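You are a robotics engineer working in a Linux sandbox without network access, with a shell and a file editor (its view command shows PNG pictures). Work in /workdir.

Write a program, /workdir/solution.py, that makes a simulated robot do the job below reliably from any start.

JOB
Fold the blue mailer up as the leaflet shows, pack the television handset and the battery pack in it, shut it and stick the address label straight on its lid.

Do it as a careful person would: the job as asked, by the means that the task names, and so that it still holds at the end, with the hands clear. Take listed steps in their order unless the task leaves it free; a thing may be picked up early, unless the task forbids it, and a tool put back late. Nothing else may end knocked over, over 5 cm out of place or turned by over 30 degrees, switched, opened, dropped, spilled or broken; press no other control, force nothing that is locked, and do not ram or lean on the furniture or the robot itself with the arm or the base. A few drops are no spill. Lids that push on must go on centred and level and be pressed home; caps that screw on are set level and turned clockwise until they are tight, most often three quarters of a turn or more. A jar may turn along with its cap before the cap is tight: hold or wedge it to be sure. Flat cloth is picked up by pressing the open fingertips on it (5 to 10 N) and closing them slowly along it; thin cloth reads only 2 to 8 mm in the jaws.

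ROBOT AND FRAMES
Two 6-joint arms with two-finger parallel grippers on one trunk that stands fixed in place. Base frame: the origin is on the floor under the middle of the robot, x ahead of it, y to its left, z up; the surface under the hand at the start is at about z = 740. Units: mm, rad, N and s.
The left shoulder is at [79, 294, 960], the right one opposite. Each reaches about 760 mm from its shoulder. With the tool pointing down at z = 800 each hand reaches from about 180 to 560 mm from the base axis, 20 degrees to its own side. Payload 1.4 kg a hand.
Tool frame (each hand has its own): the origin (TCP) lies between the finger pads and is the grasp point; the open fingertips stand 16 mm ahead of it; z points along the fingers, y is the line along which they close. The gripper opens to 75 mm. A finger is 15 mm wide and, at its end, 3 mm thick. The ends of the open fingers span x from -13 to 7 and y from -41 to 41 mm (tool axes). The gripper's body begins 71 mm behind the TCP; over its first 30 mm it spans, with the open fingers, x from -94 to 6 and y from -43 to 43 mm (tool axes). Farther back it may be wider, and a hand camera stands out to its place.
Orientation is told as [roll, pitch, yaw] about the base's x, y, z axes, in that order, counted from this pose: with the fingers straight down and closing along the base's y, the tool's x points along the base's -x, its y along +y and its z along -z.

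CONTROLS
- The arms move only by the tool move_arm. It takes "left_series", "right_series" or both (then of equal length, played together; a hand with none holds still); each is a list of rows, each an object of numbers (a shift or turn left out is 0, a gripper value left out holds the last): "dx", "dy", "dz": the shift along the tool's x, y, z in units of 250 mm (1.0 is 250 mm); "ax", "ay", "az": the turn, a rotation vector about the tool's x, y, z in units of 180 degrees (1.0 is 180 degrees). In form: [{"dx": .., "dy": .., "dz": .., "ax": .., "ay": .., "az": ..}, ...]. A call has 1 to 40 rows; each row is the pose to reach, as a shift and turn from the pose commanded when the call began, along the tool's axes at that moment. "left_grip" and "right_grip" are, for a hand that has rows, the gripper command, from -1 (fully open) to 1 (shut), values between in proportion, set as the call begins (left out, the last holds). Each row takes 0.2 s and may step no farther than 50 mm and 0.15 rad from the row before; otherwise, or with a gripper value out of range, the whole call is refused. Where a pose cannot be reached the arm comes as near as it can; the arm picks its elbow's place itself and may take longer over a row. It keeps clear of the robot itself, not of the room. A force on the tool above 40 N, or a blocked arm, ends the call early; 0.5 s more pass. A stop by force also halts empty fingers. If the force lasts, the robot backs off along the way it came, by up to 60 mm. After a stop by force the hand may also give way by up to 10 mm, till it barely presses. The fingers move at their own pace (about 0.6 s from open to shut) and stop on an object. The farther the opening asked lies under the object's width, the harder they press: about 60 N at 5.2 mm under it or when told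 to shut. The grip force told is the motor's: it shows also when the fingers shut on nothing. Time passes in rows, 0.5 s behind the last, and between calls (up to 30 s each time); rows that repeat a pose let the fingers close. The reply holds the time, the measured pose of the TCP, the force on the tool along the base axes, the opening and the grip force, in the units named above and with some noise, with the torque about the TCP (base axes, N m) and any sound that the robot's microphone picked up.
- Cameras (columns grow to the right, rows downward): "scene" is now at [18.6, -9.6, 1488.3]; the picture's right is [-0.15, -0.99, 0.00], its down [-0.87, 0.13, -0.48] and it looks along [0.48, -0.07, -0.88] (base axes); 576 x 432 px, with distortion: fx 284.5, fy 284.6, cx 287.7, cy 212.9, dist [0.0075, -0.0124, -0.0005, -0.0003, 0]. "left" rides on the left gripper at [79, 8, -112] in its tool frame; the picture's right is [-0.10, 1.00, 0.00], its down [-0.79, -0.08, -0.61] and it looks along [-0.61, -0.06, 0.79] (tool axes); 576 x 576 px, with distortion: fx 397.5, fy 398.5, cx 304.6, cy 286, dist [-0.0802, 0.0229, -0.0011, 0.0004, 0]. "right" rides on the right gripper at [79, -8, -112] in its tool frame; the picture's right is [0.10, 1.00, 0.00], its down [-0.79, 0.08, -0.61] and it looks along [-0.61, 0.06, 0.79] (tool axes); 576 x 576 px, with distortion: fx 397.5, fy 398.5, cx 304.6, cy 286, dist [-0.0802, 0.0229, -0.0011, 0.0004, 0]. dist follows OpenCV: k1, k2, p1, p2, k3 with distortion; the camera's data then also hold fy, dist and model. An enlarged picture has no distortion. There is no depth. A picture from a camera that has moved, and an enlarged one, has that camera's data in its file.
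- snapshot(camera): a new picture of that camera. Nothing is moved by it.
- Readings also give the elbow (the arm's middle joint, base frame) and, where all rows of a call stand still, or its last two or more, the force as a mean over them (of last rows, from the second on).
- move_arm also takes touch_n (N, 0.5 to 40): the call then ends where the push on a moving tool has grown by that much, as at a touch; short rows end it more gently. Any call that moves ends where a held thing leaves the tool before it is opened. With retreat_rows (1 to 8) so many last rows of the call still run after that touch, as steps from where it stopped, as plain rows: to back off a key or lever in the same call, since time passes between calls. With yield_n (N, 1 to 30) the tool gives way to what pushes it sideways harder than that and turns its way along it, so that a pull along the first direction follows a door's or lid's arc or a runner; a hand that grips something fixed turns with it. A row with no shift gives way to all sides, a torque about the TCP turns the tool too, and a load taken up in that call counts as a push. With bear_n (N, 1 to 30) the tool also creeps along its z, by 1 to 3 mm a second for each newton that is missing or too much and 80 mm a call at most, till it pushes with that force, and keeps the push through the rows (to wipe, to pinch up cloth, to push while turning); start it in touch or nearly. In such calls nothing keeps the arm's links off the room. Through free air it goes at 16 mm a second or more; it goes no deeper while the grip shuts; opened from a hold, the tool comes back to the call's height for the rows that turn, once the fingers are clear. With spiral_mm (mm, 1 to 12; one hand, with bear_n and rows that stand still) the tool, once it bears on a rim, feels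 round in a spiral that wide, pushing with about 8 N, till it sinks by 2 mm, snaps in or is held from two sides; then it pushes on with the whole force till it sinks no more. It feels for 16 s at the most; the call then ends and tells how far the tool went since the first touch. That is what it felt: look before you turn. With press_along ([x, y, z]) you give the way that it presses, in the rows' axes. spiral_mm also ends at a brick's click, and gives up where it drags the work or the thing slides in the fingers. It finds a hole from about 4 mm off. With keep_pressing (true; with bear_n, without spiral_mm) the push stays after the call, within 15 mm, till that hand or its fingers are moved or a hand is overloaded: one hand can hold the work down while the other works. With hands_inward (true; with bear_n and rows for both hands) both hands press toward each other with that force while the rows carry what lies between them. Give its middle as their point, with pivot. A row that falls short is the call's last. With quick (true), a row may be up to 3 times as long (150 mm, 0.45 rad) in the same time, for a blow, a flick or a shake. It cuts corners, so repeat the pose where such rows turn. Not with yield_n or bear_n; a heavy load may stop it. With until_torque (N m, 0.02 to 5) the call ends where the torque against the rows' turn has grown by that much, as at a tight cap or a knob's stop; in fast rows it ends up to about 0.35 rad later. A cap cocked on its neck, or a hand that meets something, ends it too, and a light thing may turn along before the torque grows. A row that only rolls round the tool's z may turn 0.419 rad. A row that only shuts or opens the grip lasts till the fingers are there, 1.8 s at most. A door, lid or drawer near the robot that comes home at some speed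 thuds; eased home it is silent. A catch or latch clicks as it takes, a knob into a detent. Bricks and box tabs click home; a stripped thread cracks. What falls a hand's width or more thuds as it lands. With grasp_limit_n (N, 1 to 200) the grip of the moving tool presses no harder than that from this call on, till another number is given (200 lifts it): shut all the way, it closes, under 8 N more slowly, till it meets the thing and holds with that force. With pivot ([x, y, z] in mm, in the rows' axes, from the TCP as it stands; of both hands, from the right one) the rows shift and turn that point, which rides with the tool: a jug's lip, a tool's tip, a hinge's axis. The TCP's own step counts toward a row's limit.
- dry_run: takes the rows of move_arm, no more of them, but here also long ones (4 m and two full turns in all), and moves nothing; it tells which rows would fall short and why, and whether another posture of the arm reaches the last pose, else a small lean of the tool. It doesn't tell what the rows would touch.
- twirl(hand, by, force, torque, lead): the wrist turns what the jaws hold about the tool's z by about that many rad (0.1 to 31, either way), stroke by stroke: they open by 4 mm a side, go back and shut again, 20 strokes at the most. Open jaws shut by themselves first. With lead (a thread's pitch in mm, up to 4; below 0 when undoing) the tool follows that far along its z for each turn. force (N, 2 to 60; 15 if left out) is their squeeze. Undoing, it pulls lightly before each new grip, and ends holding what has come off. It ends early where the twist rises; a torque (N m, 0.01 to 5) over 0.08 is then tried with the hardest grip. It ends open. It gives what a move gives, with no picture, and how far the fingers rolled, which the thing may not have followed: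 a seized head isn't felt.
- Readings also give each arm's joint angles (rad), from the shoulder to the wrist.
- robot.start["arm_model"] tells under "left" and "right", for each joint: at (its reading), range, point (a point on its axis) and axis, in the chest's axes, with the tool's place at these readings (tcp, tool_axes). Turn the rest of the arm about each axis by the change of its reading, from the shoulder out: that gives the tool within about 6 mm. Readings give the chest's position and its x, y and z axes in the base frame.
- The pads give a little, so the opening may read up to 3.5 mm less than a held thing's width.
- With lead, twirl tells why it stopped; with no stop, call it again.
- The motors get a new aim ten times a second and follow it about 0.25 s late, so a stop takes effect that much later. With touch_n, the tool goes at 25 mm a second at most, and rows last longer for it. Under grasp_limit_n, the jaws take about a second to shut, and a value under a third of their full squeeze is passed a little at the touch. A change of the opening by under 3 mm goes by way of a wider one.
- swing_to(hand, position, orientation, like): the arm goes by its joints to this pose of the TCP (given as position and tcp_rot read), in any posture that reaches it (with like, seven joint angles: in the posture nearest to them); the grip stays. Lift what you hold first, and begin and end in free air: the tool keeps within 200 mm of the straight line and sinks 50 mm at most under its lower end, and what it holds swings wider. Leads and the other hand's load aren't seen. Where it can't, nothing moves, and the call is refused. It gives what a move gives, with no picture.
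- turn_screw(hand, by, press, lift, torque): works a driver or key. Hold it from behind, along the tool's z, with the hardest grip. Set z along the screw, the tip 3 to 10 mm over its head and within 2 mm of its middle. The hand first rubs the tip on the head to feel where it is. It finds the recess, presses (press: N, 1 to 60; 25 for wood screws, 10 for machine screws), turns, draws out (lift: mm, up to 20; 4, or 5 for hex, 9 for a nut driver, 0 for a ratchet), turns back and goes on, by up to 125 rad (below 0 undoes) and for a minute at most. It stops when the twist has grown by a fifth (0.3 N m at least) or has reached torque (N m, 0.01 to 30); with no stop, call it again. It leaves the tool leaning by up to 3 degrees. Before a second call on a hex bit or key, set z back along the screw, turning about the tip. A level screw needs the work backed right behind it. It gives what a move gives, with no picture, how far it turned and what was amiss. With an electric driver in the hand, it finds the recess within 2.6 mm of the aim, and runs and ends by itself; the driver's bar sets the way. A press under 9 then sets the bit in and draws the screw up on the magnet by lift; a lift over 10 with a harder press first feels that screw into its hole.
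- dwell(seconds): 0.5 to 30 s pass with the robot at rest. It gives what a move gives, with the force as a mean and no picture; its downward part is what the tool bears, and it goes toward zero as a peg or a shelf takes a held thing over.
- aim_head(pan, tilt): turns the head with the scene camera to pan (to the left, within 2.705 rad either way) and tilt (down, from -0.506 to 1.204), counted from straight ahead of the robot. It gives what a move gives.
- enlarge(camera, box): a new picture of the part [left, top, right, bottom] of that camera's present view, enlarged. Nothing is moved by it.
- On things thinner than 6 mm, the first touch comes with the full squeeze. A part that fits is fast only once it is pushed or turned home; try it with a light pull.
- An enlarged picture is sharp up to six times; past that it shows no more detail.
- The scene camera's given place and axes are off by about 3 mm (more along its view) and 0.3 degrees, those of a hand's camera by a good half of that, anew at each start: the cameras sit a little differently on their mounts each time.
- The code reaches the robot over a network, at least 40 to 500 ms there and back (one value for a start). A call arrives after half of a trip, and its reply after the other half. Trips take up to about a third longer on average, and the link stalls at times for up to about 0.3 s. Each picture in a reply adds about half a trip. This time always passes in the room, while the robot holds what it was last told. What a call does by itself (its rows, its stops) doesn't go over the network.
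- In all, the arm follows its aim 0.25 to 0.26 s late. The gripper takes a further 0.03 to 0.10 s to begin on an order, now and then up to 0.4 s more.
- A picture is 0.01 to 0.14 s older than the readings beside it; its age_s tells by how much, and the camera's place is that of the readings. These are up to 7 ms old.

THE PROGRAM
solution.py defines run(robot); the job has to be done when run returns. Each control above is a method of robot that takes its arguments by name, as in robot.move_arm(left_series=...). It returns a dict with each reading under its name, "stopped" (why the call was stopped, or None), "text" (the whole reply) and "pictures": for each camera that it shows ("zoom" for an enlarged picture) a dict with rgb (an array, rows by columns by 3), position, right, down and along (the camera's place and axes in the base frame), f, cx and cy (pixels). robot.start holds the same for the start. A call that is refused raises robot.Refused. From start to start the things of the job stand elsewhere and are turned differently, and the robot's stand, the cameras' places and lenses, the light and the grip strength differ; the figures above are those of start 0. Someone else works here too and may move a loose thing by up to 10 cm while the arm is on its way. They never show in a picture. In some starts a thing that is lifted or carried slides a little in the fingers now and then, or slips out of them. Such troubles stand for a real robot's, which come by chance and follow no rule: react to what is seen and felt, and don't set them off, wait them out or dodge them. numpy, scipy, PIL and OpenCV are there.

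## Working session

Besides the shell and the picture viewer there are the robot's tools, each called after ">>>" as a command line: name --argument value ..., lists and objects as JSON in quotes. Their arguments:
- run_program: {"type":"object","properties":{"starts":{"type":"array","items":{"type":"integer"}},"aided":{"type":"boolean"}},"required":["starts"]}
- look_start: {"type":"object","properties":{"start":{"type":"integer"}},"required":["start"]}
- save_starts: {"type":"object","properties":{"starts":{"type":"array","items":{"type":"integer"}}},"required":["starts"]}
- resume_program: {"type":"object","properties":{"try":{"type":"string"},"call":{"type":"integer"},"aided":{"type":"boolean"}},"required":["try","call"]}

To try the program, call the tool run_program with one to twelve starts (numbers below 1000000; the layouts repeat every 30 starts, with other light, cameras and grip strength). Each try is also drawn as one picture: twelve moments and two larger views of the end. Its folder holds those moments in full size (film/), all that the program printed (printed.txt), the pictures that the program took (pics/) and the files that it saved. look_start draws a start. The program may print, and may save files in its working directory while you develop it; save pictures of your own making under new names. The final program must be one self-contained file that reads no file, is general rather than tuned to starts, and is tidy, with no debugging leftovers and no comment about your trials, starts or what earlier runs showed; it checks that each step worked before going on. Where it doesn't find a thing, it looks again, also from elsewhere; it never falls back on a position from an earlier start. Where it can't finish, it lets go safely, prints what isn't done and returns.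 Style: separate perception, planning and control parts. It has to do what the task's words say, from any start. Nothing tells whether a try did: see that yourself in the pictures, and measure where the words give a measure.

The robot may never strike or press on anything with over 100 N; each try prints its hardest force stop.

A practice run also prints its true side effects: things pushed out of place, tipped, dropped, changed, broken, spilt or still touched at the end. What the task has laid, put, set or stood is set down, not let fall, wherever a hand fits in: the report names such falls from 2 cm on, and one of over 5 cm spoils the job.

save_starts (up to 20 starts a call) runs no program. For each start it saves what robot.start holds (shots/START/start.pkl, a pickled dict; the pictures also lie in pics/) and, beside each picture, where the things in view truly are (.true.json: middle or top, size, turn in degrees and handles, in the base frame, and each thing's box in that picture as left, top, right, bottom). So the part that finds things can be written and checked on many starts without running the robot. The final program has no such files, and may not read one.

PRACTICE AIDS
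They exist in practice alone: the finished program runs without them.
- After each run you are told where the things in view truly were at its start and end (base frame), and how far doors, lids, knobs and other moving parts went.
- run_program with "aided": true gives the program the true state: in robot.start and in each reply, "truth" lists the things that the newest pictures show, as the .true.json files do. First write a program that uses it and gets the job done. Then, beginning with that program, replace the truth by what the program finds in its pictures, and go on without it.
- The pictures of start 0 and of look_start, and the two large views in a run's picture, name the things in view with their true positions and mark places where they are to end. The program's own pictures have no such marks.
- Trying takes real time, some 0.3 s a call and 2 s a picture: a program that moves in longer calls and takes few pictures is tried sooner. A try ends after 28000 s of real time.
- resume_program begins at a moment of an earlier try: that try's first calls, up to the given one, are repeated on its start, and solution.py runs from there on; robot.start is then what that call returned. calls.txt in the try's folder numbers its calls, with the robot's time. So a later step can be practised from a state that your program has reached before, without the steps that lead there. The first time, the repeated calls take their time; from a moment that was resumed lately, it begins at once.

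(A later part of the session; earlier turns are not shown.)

```bash
cd /workdir; cat src/b_tray.py dev/aided.py dev/r15.py dev/dev.py
```

```text
# ======================================================================================
# Perception: the place of the mailer and the angles of its creases
# ======================================================================================

NAMES = list(PANELS)
DIRECTIONS = 12             # in which edges are looked for
EDGE_FLOOR = 0.3            # the strength below which a missing edge counts against a fit


def _panel_map():
    """The number of the panel at each mm of the flat blank."""
    numbers = np.full((600, 600), -1, np.int32)
    for index, panel in enumerate(PANELS.values()):
        cv2.fillPoly(numbers, [np.round((panel.outline[:, 1::-1] + 300) * 16).astype(np.int32)], index, shift=4)
    return numbers


def _edge_pieces():
    """Short pieces of the panels' edges: their panels, their two ends and how well they show."""
    owners, ends, weights = [], [], []
    for index, (name, panel) in enumerate(PANELS.items()):
        for a, b in zip(panel.outline, np.roll(panel.outline, -1, 0)):
            cuts = np.linspace(a, b, int(np.ceil(np.linalg.norm(b - a) / 11)) + 1)
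            for pair in zip(cuts, cuts[1:]):
                u, v, _ = (np.mean(pair, 0) + 1.2 * np.cross(unit(b - a), UP) + 300).round().astype(int)
                neighbour = NAMES[PANEL_MAP[u, v]] if PANEL_MAP[u, v] >= 0 else name
                if PANELS[neighbour].parent != name:
                    owners.append(index)
                    ends.append(pair)
                    weights.append(0.5 if neighbour == panel.parent else 1.0)
    return np.array(owners), np.array(ends), np.array(weights)


PANEL_MAP = _panel_map()
PIECE_OWNERS, PIECE_ENDS, PIECE_WEIGHTS = _edge_pieces()
CORNER_OWNERS = np.concatenate([[index] * len(panel.outline) for index, panel in enumerate(PANELS.values())])
CORNERS = np.vstack([panel.outline for panel in PANELS.values()])
CORNER_SPLITS = np.flatnonzero(np.diff(CORNER_OWNERS)) + 1


class Shape:
    """The mailer at a place and with its creases at some angles, in the base frame."""

    def __init__(self, place, angles):
        frames = panel_frames(angles)
        self.axes = place.axes @ np.array([frames[name][0] for name in NAMES])
        self.shifts = place.world([frames[name][1] for name in NAMES])
        self.corners = (self.axes[CORNER_OWNERS] @ CORNERS[..., None])[..., 0] + self.shifts[CORNER_OWNERS]
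        self.ends = PIECE_ENDS @ self.axes[PIECE_OWNERS].transpose(0, 2, 1) + self.shifts[PIECE_OWNERS, None]

    def hidden(self, eye):
        """Which pieces of the edges are behind panels, as seen from a point."""
        eyes = (eye - self.shifts)[:, None] @ self.axes
        rays = (self.ends.mean(1) - eye) @ self.axes
        share = (CARD / 2 - eyes[..., 2]) / (rays[..., 2] + 1e-9)
        u, v = (np.clip(eyes[..., i] + share * rays[..., i] + 300.5, 0, 599).astype(int) for i in range(2))
        before = (share > 0) & ((1 - share) * np.abs(rays[..., 2]) > 1.0)
        return (before & (PANEL_MAP[u, v] == np.arange(len(NAMES))[:, None])).any(0)


class Evidence:
    """What one picture says of where card is, and of where edges are."""

    def __init__(self, picture):
        self.picture = picture
        self.scale = picture.focal[0] / np.linalg.norm(picture.position - vec(400, 0, TABLE + 40))
        card = ramp(picture.blue, 0.25, 0.55)
        dark = ramp(picture.light, 0.75, 0.5) * ramp(picture.green, -0.03, -0.08)
        unknown = cv2.morphologyEx(np.maximum(dark, picture.hand_mask()) * (1 - card),
                                   cv2.MORPH_OPEN, np.ones((5, 5)))
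        unknown = cv2.dilate(unknown, np.ones((5, 5)))
        self.card = cv2.resize((2 * card - 1) * (1 - unknown), None, fx=0.5, fy=0.5, interpolation=cv2.INTER_AREA)
        self.table = (self.card < -0.5) & (cv2.resize(np.abs(picture.green), self.card.shape[::-1]) < 0.06)
        self.edges = np.vstack([(layer - EDGE_FLOOR) * (1 - unknown) for layer in self._edge_layers()])

    def _edge_layers(self):
        """For each direction, from 0 to 1, how strong an edge runs along it."""
        colours = np.log(self.picture.rgb + 10)
        dx, dy = (cv2.Sobel(colours, -1, *order, scale=1 / 8) for order in ((1, 0), (0, 1)))
        xx, xy, yy = (cv2.GaussianBlur((a * b).mean(2), (0, 0), 1.2) for a, b in ((dx, dx), (dx, dy), (dy, dy)))
        for angle in np.arange(DIRECTIONS) * 360 / DIRECTIONS:
            across = np.sqrt(np.maximum(np.float32(cos(angle)) * (yy - xx) - np.float32(2 * sin(angle)) * xy, 0))
            keen = (across ** 2 / (np.hypot(yy - xx, 2 * xy) + 1e-9)) ** 2
            strength = keen * across / (across + 0.025)
            yield cv2.GaussianBlur(strength, (0, 0), 1.0)

    def outline(self, shape, picture):
        """The pixels of the card's layer that a shape covers."""
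        mask = np.zeros(self.card.shape, np.uint8)
        for corners in np.split(np.round(picture.project(shape.corners) * 8 - 4).astype(np.int32), CORNER_SPLITS):
            cv2.fillConvexPoly(mask, corners, 1, shift=4)
        return mask

    def area(self, mask):
        """By how many square mm card outweighs what is not card, under a mask."""
        return cv2.mean(self.card, mask)[0] * cv2.countNonZero(mask) * 4 / self.scale ** 2

    def agreement(self, shape):
        """From 0 to 1, how much of the card at and round a shape the shape accounts for."""
        mask = self.outline(shape, self.picture)
        card = (self.card > 0.5) & (cv2.dilate(mask, np.ones((25, 25))) > 0)
        return (card & (mask > 0)).sum() / max((card | (mask > 0) & self.table).sum(), 1)

    def score(self, shape, tilt):
        """How well a shape agrees with the picture, if the camera is turned a little."""
        picture = self.picture.moved(np.r_[0, 0, 0, self.picture.axes @ np.radians(tilt)])
        area = self.area(self.outline(shape, picture))
        ends = picture.project(shape.ends)
        middles, runs = ends.mean(1), ends[:, 1] - ends[:, 0]
        shown = ((middles > 1) & (middles < picture.size - 2)).all(1) & ~shape.hidden(picture.position)
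        layer = np.round(np.arctan2(runs[:, 1], runs[:, 0]) * DIRECTIONS / np.pi) % DIRECTIONS
        middles[:, 1] += layer * picture.size[1]
        strengths = np.where(shown, picture.sample(self.edges, middles[None])[0], 0)
        return area / 6 + strengths @ (PIECE_WEIGHTS * np.hypot(*runs.T)) / self.scale


CREASES = ["back", "lid", "front", "flap"] + [(part, side) for part in (
    "outer", "inner", "wing", "front ear", "back ear") for side in SIDES]
RANGES = {"back": (0, 104), "lid": (-52, 100), "front": (0, 104), "flap": (-8, 112), "outer": (0, 104),
          "inner": (0, 184), "wing": (-8, 120), "front ear": (-24, 112), "back ear": (-24, 112)}
LINKED = [("back", "lid"), ("lid", "flap")] + [(("outer", side), ("inner", side)) for side in SIDES]


def held_by(locked):
    """The angles of the creases that the locked side walls hold square."""
    names = [(part, side) for part in ("outer", "top", "inner", "front ear", "back ear") for side in locked]
    return dict.fromkeys(names + ["front", "back"] * (len(locked) == len(SIDES)), 90.0)


def pack_angles(angles):
    """The angles as unknowns of a fit; the two creases at a side wall's top count as one."""
    return vec(*(angles[name] + (angles["top", name[1]] if name[0] == "inner" else 0) for name in CREASES))


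def unpack_angles(values):
    angles = dict(zip(CREASES, values.tolist()))
    for side in SIDES:
        angles["top", side] = angles["inner", side] = angles["inner", side] / 2
    return angles


class MailerFit:
    """Finds the mailer in pictures (the head's first) from a place and guesses of its angles.

    The unknowns are the place, the angles that are not known, and a small turn of each hand's camera.
    """
    ANGLES = slice(3, 3 + len(CREASES))

    def __init__(self, pictures, place, guesses, known):
        self.views = [Evidence(picture) for picture in pictures]
        self.guesses = np.array([pack_angles(angles | known) for angles in guesses])
        self.creases = [names for names in [(name,) for name in CREASES] + LINKED if not known.keys() & names]
        tilts = np.zeros(3 * len(pictures) - 3)
        self.count = self.ANGLES.stop + len(tilts)
        starts = [np.r_[place.x, place.y, place.yaw, guess, tilts] for guess in self.guesses]
        self.values = max(starts, key=self.score)

    def score(self, values):
        shape = Shape(Place(*values[:3]), unpack_angles(values[self.ANGLES]))
        tilts = np.r_[0, 0, 0, values[self.ANGLES.stop:]].reshape(-1, 3)
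        surprise = np.abs(values[self.ANGLES] - self.guesses).min(0)
        return (sum(view.score(shape, tilt) for view, tilt in zip(self.views, tilts))
                - (22 * surprise / (surprise + 25)).sum() - 6 * (tilts ** 2).sum())

    def move(self, *names):
        """A unit change of one crease, which a second one may undo."""
        change = np.zeros(self.count)
        change[[3 + CREASES.index(name) for name in names]] = (1, -1)[:len(names)]
        return change

    def shift(self, reach):
        """Search within some mm of the place, by the head's picture alone."""
        view, angles = self.views[0], unpack_angles(self.values[self.ANGLES])

        def overlap(place):
            return view.area(view.outline(Shape(Place(*place), angles), view.picture))

        start = max((self.values[:3] + (x, y, 0) for x in (0, -reach, reach) for y in (0, -reach, reach)), key=overlap)
        found = np.r_[climb(overlap, start, np.diag([16, 16, 8.0]), 4)[0], self.values[3:]]
        self.values = max((self.values, found), key=self.score)

    def aim(self):
        steps = np.eye(self.count)[self.ANGLES.stop:] * 0.6
        self.values = climb(self.score, self.values, steps, 1)[0]

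    def scan(self):
        """Try each crease through its whole range, and each of the guesses for it."""
        for names in self.creases:
            move, index = self.move(*names), CREASES.index(names[0])
            low, high = RANGES[names[0] if names[0] in RANGES else names[0][0]]
            angles = np.r_[np.arange(low, high + 1, 6), self.guesses[:, index], self.values[3 + index]]
            self.values = max((self.values + move * (a - self.values[3 + index]) for a in angles), key=self.score)

    def refine(self, rounds):
        eye = np.eye(self.count)
        steps = np.vstack([eye[:3] * vec(2, 2, 0.8)[:, None], eye[self.ANGLES.stop:] * 0.3]
                          + [3 * self.move(*names) for names in self.creases])
        self.values = climb(self.score, self.values, steps, rounds)[0]

    def solve(self, reach):
        """The place, the angles, and how well they agree with the head's picture."""
        self.shift(reach)
        self.aim()
        for rounds in (1, 3):
            self.scan()
            self.refine(rounds)
        place, angles = Place(*self.values[:3]), unpack_angles(self.values[self.ANGLES])
        return place, angles, self.views[0].agreement(Shape(place, angles))


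def share_inside(picture, place, thing):
    """How much of a thing's top shows in the open tray."""
    view = TopView(picture, CARD + thing.top, 2.0, place.origin[:2] - 130, place.origin[:2] + 130)
    u, v, _ = np.abs(place.local(view.points)).transpose(2, 0, 1)
    yellow = (view.green > 0.3) & (view.blue < -0.6)
    grey = (view.blue < 0.45) & ~yellow
    shown = cv2.morphologyEx(np.uint8(yellow if thing is BATTERY else grey), cv2.MORPH_OPEN, np.ones((5, 5)))
    return shown[(u < 90) & (v < 53)].sum() * 4 / (thing.length * thing.width)


def label_in_hand(picture, tip, axes):
    """By how much the held label is shifted sideways and turned from where it should stand out of
    the fingertips, along the z of some axes; None if it does not show."""
    paper = ramp(picture.blue, 0.6, 0.35) * ramp(picture.light, 0.7, 0.95) * ramp(picture.green, -0.03, -0.08)
    paper = np.maximum(paper, _small_holes(paper, 400))
    paper = np.where(picture.hand_mask(), np.maximum(paper, 0.5), paper)
    signs, half = np.array([(x, 0, z) for x in (-1, 1) for z in (-1, 1)]), vec(LABEL.width, 0, LABEL_FREE) / 2

    def shown(offsets, margin=0.0):
        points = (signs * (half + margin)) @ turn(V, offsets[2]).T + vec(offsets[0], 0, offsets[1] + half[2])
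        return cover(paper, picture.project(tip + points @ axes.T))

    found = climb(lambda p: (1.5 * shown(p) - 0.5 * shown(p, 5)) @ (1, -0.5), np.zeros(3), np.diag([4.0, 4.0, 3.0]))[0]
    total, area = shown(found)
    return (found[0] - half[2] * sin(found[2]), found[2]) if total > 0.62 * area else None


def label_on_lid(picture, place, height):
    """The label's place in the frame of the shut mailer, its yaw being its skew; None if it is not there."""
    u, v = np.mgrid[-95:96.0, -58:59.0]
    pixels = picture.project(place.world(np.dstack([u, v, np.full(u.shape, height)])))
    paper = (picture.sample(picture.blue, pixels) < 0.5) & (picture.sample(picture.light, pixels) > 0.75)
    paper &= (np.abs(u) < 88) & (np.abs(v) < 52)
    paper = cv2.morphologyEx(np.uint8(paper), cv2.MORPH_OPEN, np.ones((3, 3)))
    patches = cv2.findContours(cv2.morphologyEx(paper, cv2.MORPH_CLOSE, np.ones((7, 7))),
                               cv2.RETR_EXTERNAL, cv2.CHAIN_APPROX_NONE)[0]
    patch = max(patches, key=cv2.contourArea, default=None)
    if patch is None or cv2.contourArea(patch) < 0.5 * LABEL.length * LABEL.width:
        return None
    (column, row), _, skew = cv2.minAreaRect(patch)
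    return Place(row - 95, column - 58, -wrap(skew, 90))
from copy import deepcopy
def biased(j,name='blue mailer'):
    t=true_place(name); b=getattr(j,'frames',None)
    if not b: return t
    T,E=Place(*b[:3]),Place(*b[3:]); return Place(*E.world(T.local(t.origin))[:2],t.yaw+E.yaw-T.yaw)
def save_look(j,pictures,kind,**more):
    P=[dict(png=cv2.imencode('.png',p.raw['rgb'])[1],data={k:v for k,v in p.raw.items() if k!='rgb'},position=p.position,axes=p.axes) for p in pictures]
    pickle.dump(dict(pictures=P,truth=deepcopy(DEV['truth']),n=DEV['n'],bias=None,frames=getattr(j,'frames',None),hands={s:(h.pose(),h.gap) for s,h in j.hands.items()},**more),open(f"{kind}_{DEV['n']:04d}.pkl",'wb'))
_init=Picture.__init__
def _pinit(self,data): _init(self,data); self.raw=data
Picture.__init__=_pinit
_look=Job.look
def aided_look(self, expected={}):
    if type(self.body.robot).__name__ == 'Sim':
        self.body.call('snapshot', camera='scene'); self.mailer = Mailer(true_place(), true_angles()); DEV['place'] = self.mailer.place; return
    DEV['n0']=DEV['n']; return _look(self,expected)
Job.look = aided_look
def fresh_truth(): return {k:a for k,a in true_angles().items() if DEV['truth'].get('blue mailer '+TRUTHNAME[k],{}).get('n',-1)>DEV['n0']}
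def seen(j,pictures,expected,place,angles,agreement):
    m=j.mailer; save_look(j,pictures,'look',prior=(dict(vars(m.place)),dict(m.angles)),expected=expected,holder=j.holder,n0=DEV['n0'],got=(dict(vars(place)),angles))
    o=f"## ({place.x:.0f},{place.y:.0f},{place.yaw:.0f}) {agreement:.2f}"; T={}
    if 'blue mailer' in DEV['truth']:
        t=biased(j); e=vec(place.x-t.x,place.y-t.y,wrap(place.yaw-t.yaw)); T=fresh_truth(); tilt=DEV['truth']['blue mailer'].get('tilt')
        if np.abs(e*(1,1,1.5)).max()>2.5: o+=f' err{e}'
        if tilt: o+=f' tilt{tilt}'
    A=true_angles(); P=dict(zip(CREASES,pack_angles(A)))
    for k,a in zip(CREASES,pack_angles(angles)):
        off=k in T and abs(a-P[k])>6
        if off or abs(a-dict(zip(CREASES,pack_angles(m.angles)))[k])>3 or k in expected: o+=f' {SHORT[k]}={a:.0f}'+(f'!{P[k]:.0f}' if off else '')+(f"(t{A['top',k[1]]:.0f})" if k[0]=='inner' and k in T and a>20 else '')
    log(o)
def mend(j):
    m=j.mailer; DEV['place']=m.place
    if 'blue mailer' not in DEV['truth']: return
    t=biased(j); T=fresh_truth(); A=true_angles()
    if t.distance(m.place)>12 or abs(wrap(t.yaw-m.place.yaw))>6: log('!!! mended place'); m.place=DEV['place']=t
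    for k,a,b in zip(CREASES,pack_angles(m.angles),pack_angles(A)):
        if k in T and abs(a-b)>20:
            log('!!! mended',SHORT[k]); m.angles[k]=A[k]
            if k[0]=='inner': m.angles['top',k[1]]=A['top',k[1]]
DEV['seen']=seen; DEV['mend']=mend
_find=find_thing
def find_thing(picture,thing,near=None):
    got=_find(picture,thing,near); j=DEV['job']; t=biased(j,thing.name) if thing.name in DEV['truth'] else None
    if t and thing is LABEL: t.yaw-=90
    save_look(j,[picture],'thing',thing=thing.name,near=near and vars(near))
    log('   found',thing.name,'near' if near else '',got and (vec(got.x,got.y,got.yaw),t and vec(got.x-t.x,got.y-t.y,wrap(got.yaw-t.yaw,180))))
    return got
def set_bias(j):
    if 'blue mailer' not in DEV['truth']: return
    t=true_place(); p=j.mailer.place; j.frames=(t.x,t.y,t.yaw,p.x,p.y,t.yaw+wrap(p.yaw-t.yaw)); log('bias',vec(*j.frames[3:])-j.frames[:3])
def things(j):
    for n in('television handset','battery pack','address label'):
        t=DEV['truth'].get(n)
        if t and DEV['n']-t['n']<8 and true_place().distance(true_place(n))<130: log('   ',n,true_place().local(vec(*t['centre'])).round(),round(wrap(t['yaw']-true_place().yaw)),t.get('tilt'))
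QUIET=('scene','hand','park','checkpoint','bear','withdraw','calibrate','reach','lift_off','locate','take','grip_tray','release_tray','let_go','lay_aside','twist_ear','fold_wing','fold_flap','grip_wing','release_wing','wait','crease','hold_for')
def after(j,step):
    if 'pack' in step.name or 'label' in step.name: things(j)
    if 'slide' not in step.name: checkpoint(j,str(DEV['n']+1))
    if time.time()-DEV['t0']>DEV.get('cap',4800): raise TimeoutError('cap')
def held(j,picture,grasp,seen):
    save_look(j,[picture],'held',grasp=tuple(grasp),mailer=dict(vars(j.mailer.place))); log('   held',grasp,seen,DEV['truth'].get('address label'))
_prepare=Job.prepare
def prepare(j):
    DEV['job']=j; _prepare(j); set_bias(j); checkpoint(j,'flat')
Job.prepare=prepare
def begin(): DEV.update(quiet=QUIET,after=after,held=held,t0=time.time()); log(time.ctime())
def rest(j):
    for c in(j.next_fold,j.next_packing,j.next_shutting,j.next_labelling): j.work_through(c)
    j.park()
_run=run
@guarded
def run(robot):
    begin(); _run(robot)


# ---- development helpers (never part of the final file) ----
import os, pickle, time
np.set_printoptions(precision=1, suppress=True, linewidth=200)
TRUTHNAME = {'front': 'front wall', 'back': 'back wall', 'lid': 'lid', 'flap': 'tuck flap'}
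SHORT = {'front': 'F', 'back': 'B', 'lid': 'L', 'flap': 'T'}
for s_, w_ in ((1, 'right'), (-1, 'left')):
    for k_, t_, a_ in (('front ear', 'front ear', 'fe'), ('back ear', 'back ear', 'be'), ('wing', 'lid wing', 'w'), ('outer', 'outer wall', 'o'), ('top', 'wall top', 't'), ('inner', 'inner wall', 'i')):
        TRUTHNAME[k_, s_] = w_ + ' ' + t_; SHORT[k_, s_] = w_[0].upper() + a_
DEV = {'n': 0, 'truth': {}, 'file': None, 'place': None, 'tag': '', 'echo': False}
def log(*a):
    line = ' '.join(str(x) for x in a)
    if DEV['echo']: print(line); return
    if DEV['file'] is None: DEV['file'] = open('log.txt', 'w')
    DEV['file'].write(line + '\n'); DEV['file'].flush()
def take_truth(reply):
    for t in reply.get('truth') or []: DEV['truth'][t['name']] = dict(t, n=DEV['n'])
def true_angles():
    return {k: DEV['truth'].get('blue mailer ' + n, {'now': 0.0})['now'] for k, n in TRUTHNAME.items()}
def true_place(name='blue mailer'):
    t = DEV['truth'][name]; return Place(t['centre'][0], t['centre'][1], t['yaw'])
def angle_text(A): return ' '.join(f'{SHORT[k]}={a:.0f}' + '?' * (DEV['truth'].get('blue mailer ' + TRUTHNAME[k], {}).get('n', 0) < DEV['n'] - DEV.get('age', 0)) for k, a in A.items() if abs(a) > 1.5)
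def truth_text():
    if 'blue mailer' not in DEV['truth']: return ''
    p = true_place(); return f"box({p.x:.0f},{p.y:.0f},{p.yaw:.0f},t{DEV['truth']['blue mailer'].get('tilt')}) " + angle_text(true_angles())
def trace(body, name, reply):
    import sys
    DEV['n'] += 1; take_truth(reply)
    f = sys._getframe(2); names = []
    while f and len(names) < 2:
        if f.f_code.co_name not in ('go', 'call', 'wait', '<lambda>', '<listcomp>', '<dictcomp>', 'move'): names.append(f.f_code.co_name)
        f = f.f_back
    o = f"[{DEV['n']}] {'<'.join(names)}"
    if 'left_position' in reply:
        P = DEV['place'] or Place(0, 0, 0); o += f" t={reply['t']:.0f}"
        for h in body.hands.values():
            if np.linalg.norm(h.read_tcp - getattr(h, 'logged', 0)) > 1.5 or abs(h.gap - getattr(h, 'lgap', 0)) > 1.5:
                o += f" |{h.name[0]}{P.local(h.point()).round().astype(int)} P{(h.push() @ P.axes).round(1)} g{h.gap:.0f}"+(f" plan{P.local(h.way.point+h.way.axes@(TIP-h.way.at)).round().astype(int)}{(h.way.force@P.axes).round().astype(int)}" if DEV.get('plan') else ''); h.logged = h.read_tcp; h.lgap = h.gap
        for line in reply['text'].split('\n'):
            if line and not line.startswith(('t:', 'left_', 'right_', 'chest', 'head', 'left joints', 'right joints', 'stops so far')): o += '\n      > ' + line[:200]
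    quiet = DEV.get('quiet') and any(q in names[0] for q in DEV['quiet']) and '>' not in o
    if reply.get('truth') and not quiet:
        now = truth_text().split(); o += ' ' + ' '.join(x for x in now if x not in DEV.get('last', ()) and x[-1] != '?'); DEV['last'] = [x.rstrip('?') for x in now]
    if type(body.robot).__name__ == 'Sim': o += '   ' + body.robot.contacts()
    if not quiet: log(o.rstrip())
def guarded(f):
    def run(robot):
        import traceback
        t0 = time.time(); take_truth(robot.start)
        try: f(robot)
        except Exception as e: log(traceback.format_exc()); print('EXC', repr(e)[:150])
        log('real time', round(time.time() - t0))
    return run
def enc(x, memo):
    t = type(x)
    if t.__name__ in ('Thing',): return ('@thing', x.name)
    if isinstance(x, tuple) and hasattr(x, '_fields'): return ('@nt', t.__name__, [enc(v, memo) for v in x])
    if t is set: return ('@set', [enc(v, memo) for v in x])
    if t in (list, tuple): return t(enc(v, memo) for v in x)
    if t is dict: return ('@dict', [(enc(k, memo), enc(v, memo)) for k, v in x.items()])
    if globals().get(t.__name__) is t and hasattr(x, '__dict__'):
        if id(x) in memo: return ('@ref', id(x))
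        memo[id(x)] = 1
        return ('@obj', t.__name__, id(x), {k: enc(v, memo) for k, v in vars(x).items() if k not in ('robot', 'go') and not (t.__name__ == 'Picture' and k in ('rgb', 'blue', 'green', 'light', 'raw'))})
    return x
def dec(x, memo):
    if type(x) is tuple and x and isinstance(x[0], str):
        if x[0] == '@thing': return [t for t in (HANDSET, BATTERY, LABEL, FEEDER) if t.name == x[1]][0]
        if x[0] == '@nt': return globals()[x[1]](*[dec(v, memo) for v in x[2]])
        if x[0] == '@dict': return {dec(k, memo): dec(v, memo) for k, v in x[1]}
        if x[0] == '@set': return {dec(v, memo) for v in x[1]}
        if x[0] == '@ref': return memo[x[1]]
        if x[0] == '@obj' and x[1] == 'Counter': return Counter()
        if x[0] == '@obj':
            o = memo[x[2]] = object.__new__(globals()[x[1]]); o.__dict__.update({k: dec(v, memo) for k, v in x[3].items()}); return o
    if type(x) in (list, tuple): return type(x)(dec(v, memo) for v in x)
    return x
def checkpoint(job, name):
    if type(job.body.robot).__name__ == 'Sim': return
    job.body.wait(0.5)
    pickle.dump((enc(job, {}), DEV['n'], DEV['truth']), open(f'ck_{name}.pkl', 'wb')); log(f"=== checkpoint {name} at call {DEV['n']}"); print('ck', name, DEV['n'])
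def restore(robot, run, name):
    import glob
    x, DEV['n'], DEV['truth'] = pickle.load(open(glob.glob(f'/workdir/runs/{run}*/ck_{name}.pkl')[0], 'rb'))
    job = dec(x, {}); [setattr(h,'lead',np.zeros(6)) for h in job.hands.values()]; job.body.robot = robot; job.body.clicks = 0; DEV['job'] = job; job.go = job.body.go; DEV['place'] = job.mailer.place; take_truth(robot.start)
    for h in job.hands.values():
        before = h.read_tcp; h.read(robot.start); log('restored', h.name, h.read_tcp - before)
    return job
BALLS=np.array([[93, 1, -121, 8], [89, 0, -35, 6], [-20, -16, -60, 17], [24, -106, -93, -6], [-44, -3, -216, 43], [-152, -44, -94, -6], [-114, 85, -103, -10], [-148, -5, -29, -31], [-118, -8, -197, 25], [-118, 0, -165, 32], [-80, -30, -28, 2], [18, 6, -155, 19], [-56, -27, -180, 14], [-173, -79, -72, -14], [-96, 16, -75, 8], [-32, 5, -176, 31], [-54, -4, -30, 10], [-88, -47, -76, 4]],float); BLINK=[5, 5, 5, 5, 5, 5, 5, 5, 4, 4, 5, 2, 4, 2, 5, 5, 5, 5]
def link_frames(arm,q):
    total,shift,out=np.eye(3),np.zeros(3),[]
    for point,axis,angle in zip(arm.points,arm.axes,q-arm.home):
        step=rotation(axis*angle); shift=shift+total@(point-step@point); total=total@step
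        M=np.eye(4); M[:3,:3]=total; M[:3,3]=shift; out.append(M)
    return np.array(out)
def balls(arm,q,cache={}):
    key=arm.points[0,1]>0
    if key not in cache:
        T=np.eye(4); T[:3,3],T[:3,:3]=arm.pose(np.zeros(6)); cache[key]=np.linalg.inv(link_frames(arm,np.zeros(6)))@T
    M=(link_frames(arm,q)@cache[key])[BLINK]; return np.einsum('kij,kj->ki',M[:,:3,:3],BALLS[:,:3])+M[:,:3,3]
def arms_gap(a,b):
    D=np.linalg.norm(a[:,None]-b[None],axis=2)-BALLS[:,3][:,None]-BALLS[:,3][None]; i,j=np.unravel_index(D.argmin(),D.shape)
    return D.min(),f'{BLINK[i]}{BALLS[i,:3].astype(int).tolist()}>{BLINK[j]}{BALLS[j,:3].astype(int).tolist()}'.replace(' ','')
def check_rows(body,rows):
    worst={}; q={s:h.arm.solve(h.told.tcp,h.told.axes,h.told.goal)[0] for s,h in body.hands.items()}
    for i in range(0,len(next(iter(rows.values())))):
        for s in rows:
            r=rows[s][i]; h=body.hands[s]; q[s]=h.arm.solve(r.tcp,r.axes,q[s])[0]
            for k,x in((h.name+' trunk',trunk_gap(r.tcp,r.axes)+8),(h.name+' joint',np.degrees(np.minimum(q[s]-h.arm.low,h.arm.high-q[s]).min())*4)):
                if x<worst.get(k,(8,))[0]: worst[k]=(round(x),i)
        x,w=arms_gap(*(balls(body.hands[s].arm,q[s]) for s in(LEFT,RIGHT)))
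        if x<worst.get('arms',(8,))[0]: worst['arms']=(round(x),i,w)
    if worst: log('   NEAR',worst)
```

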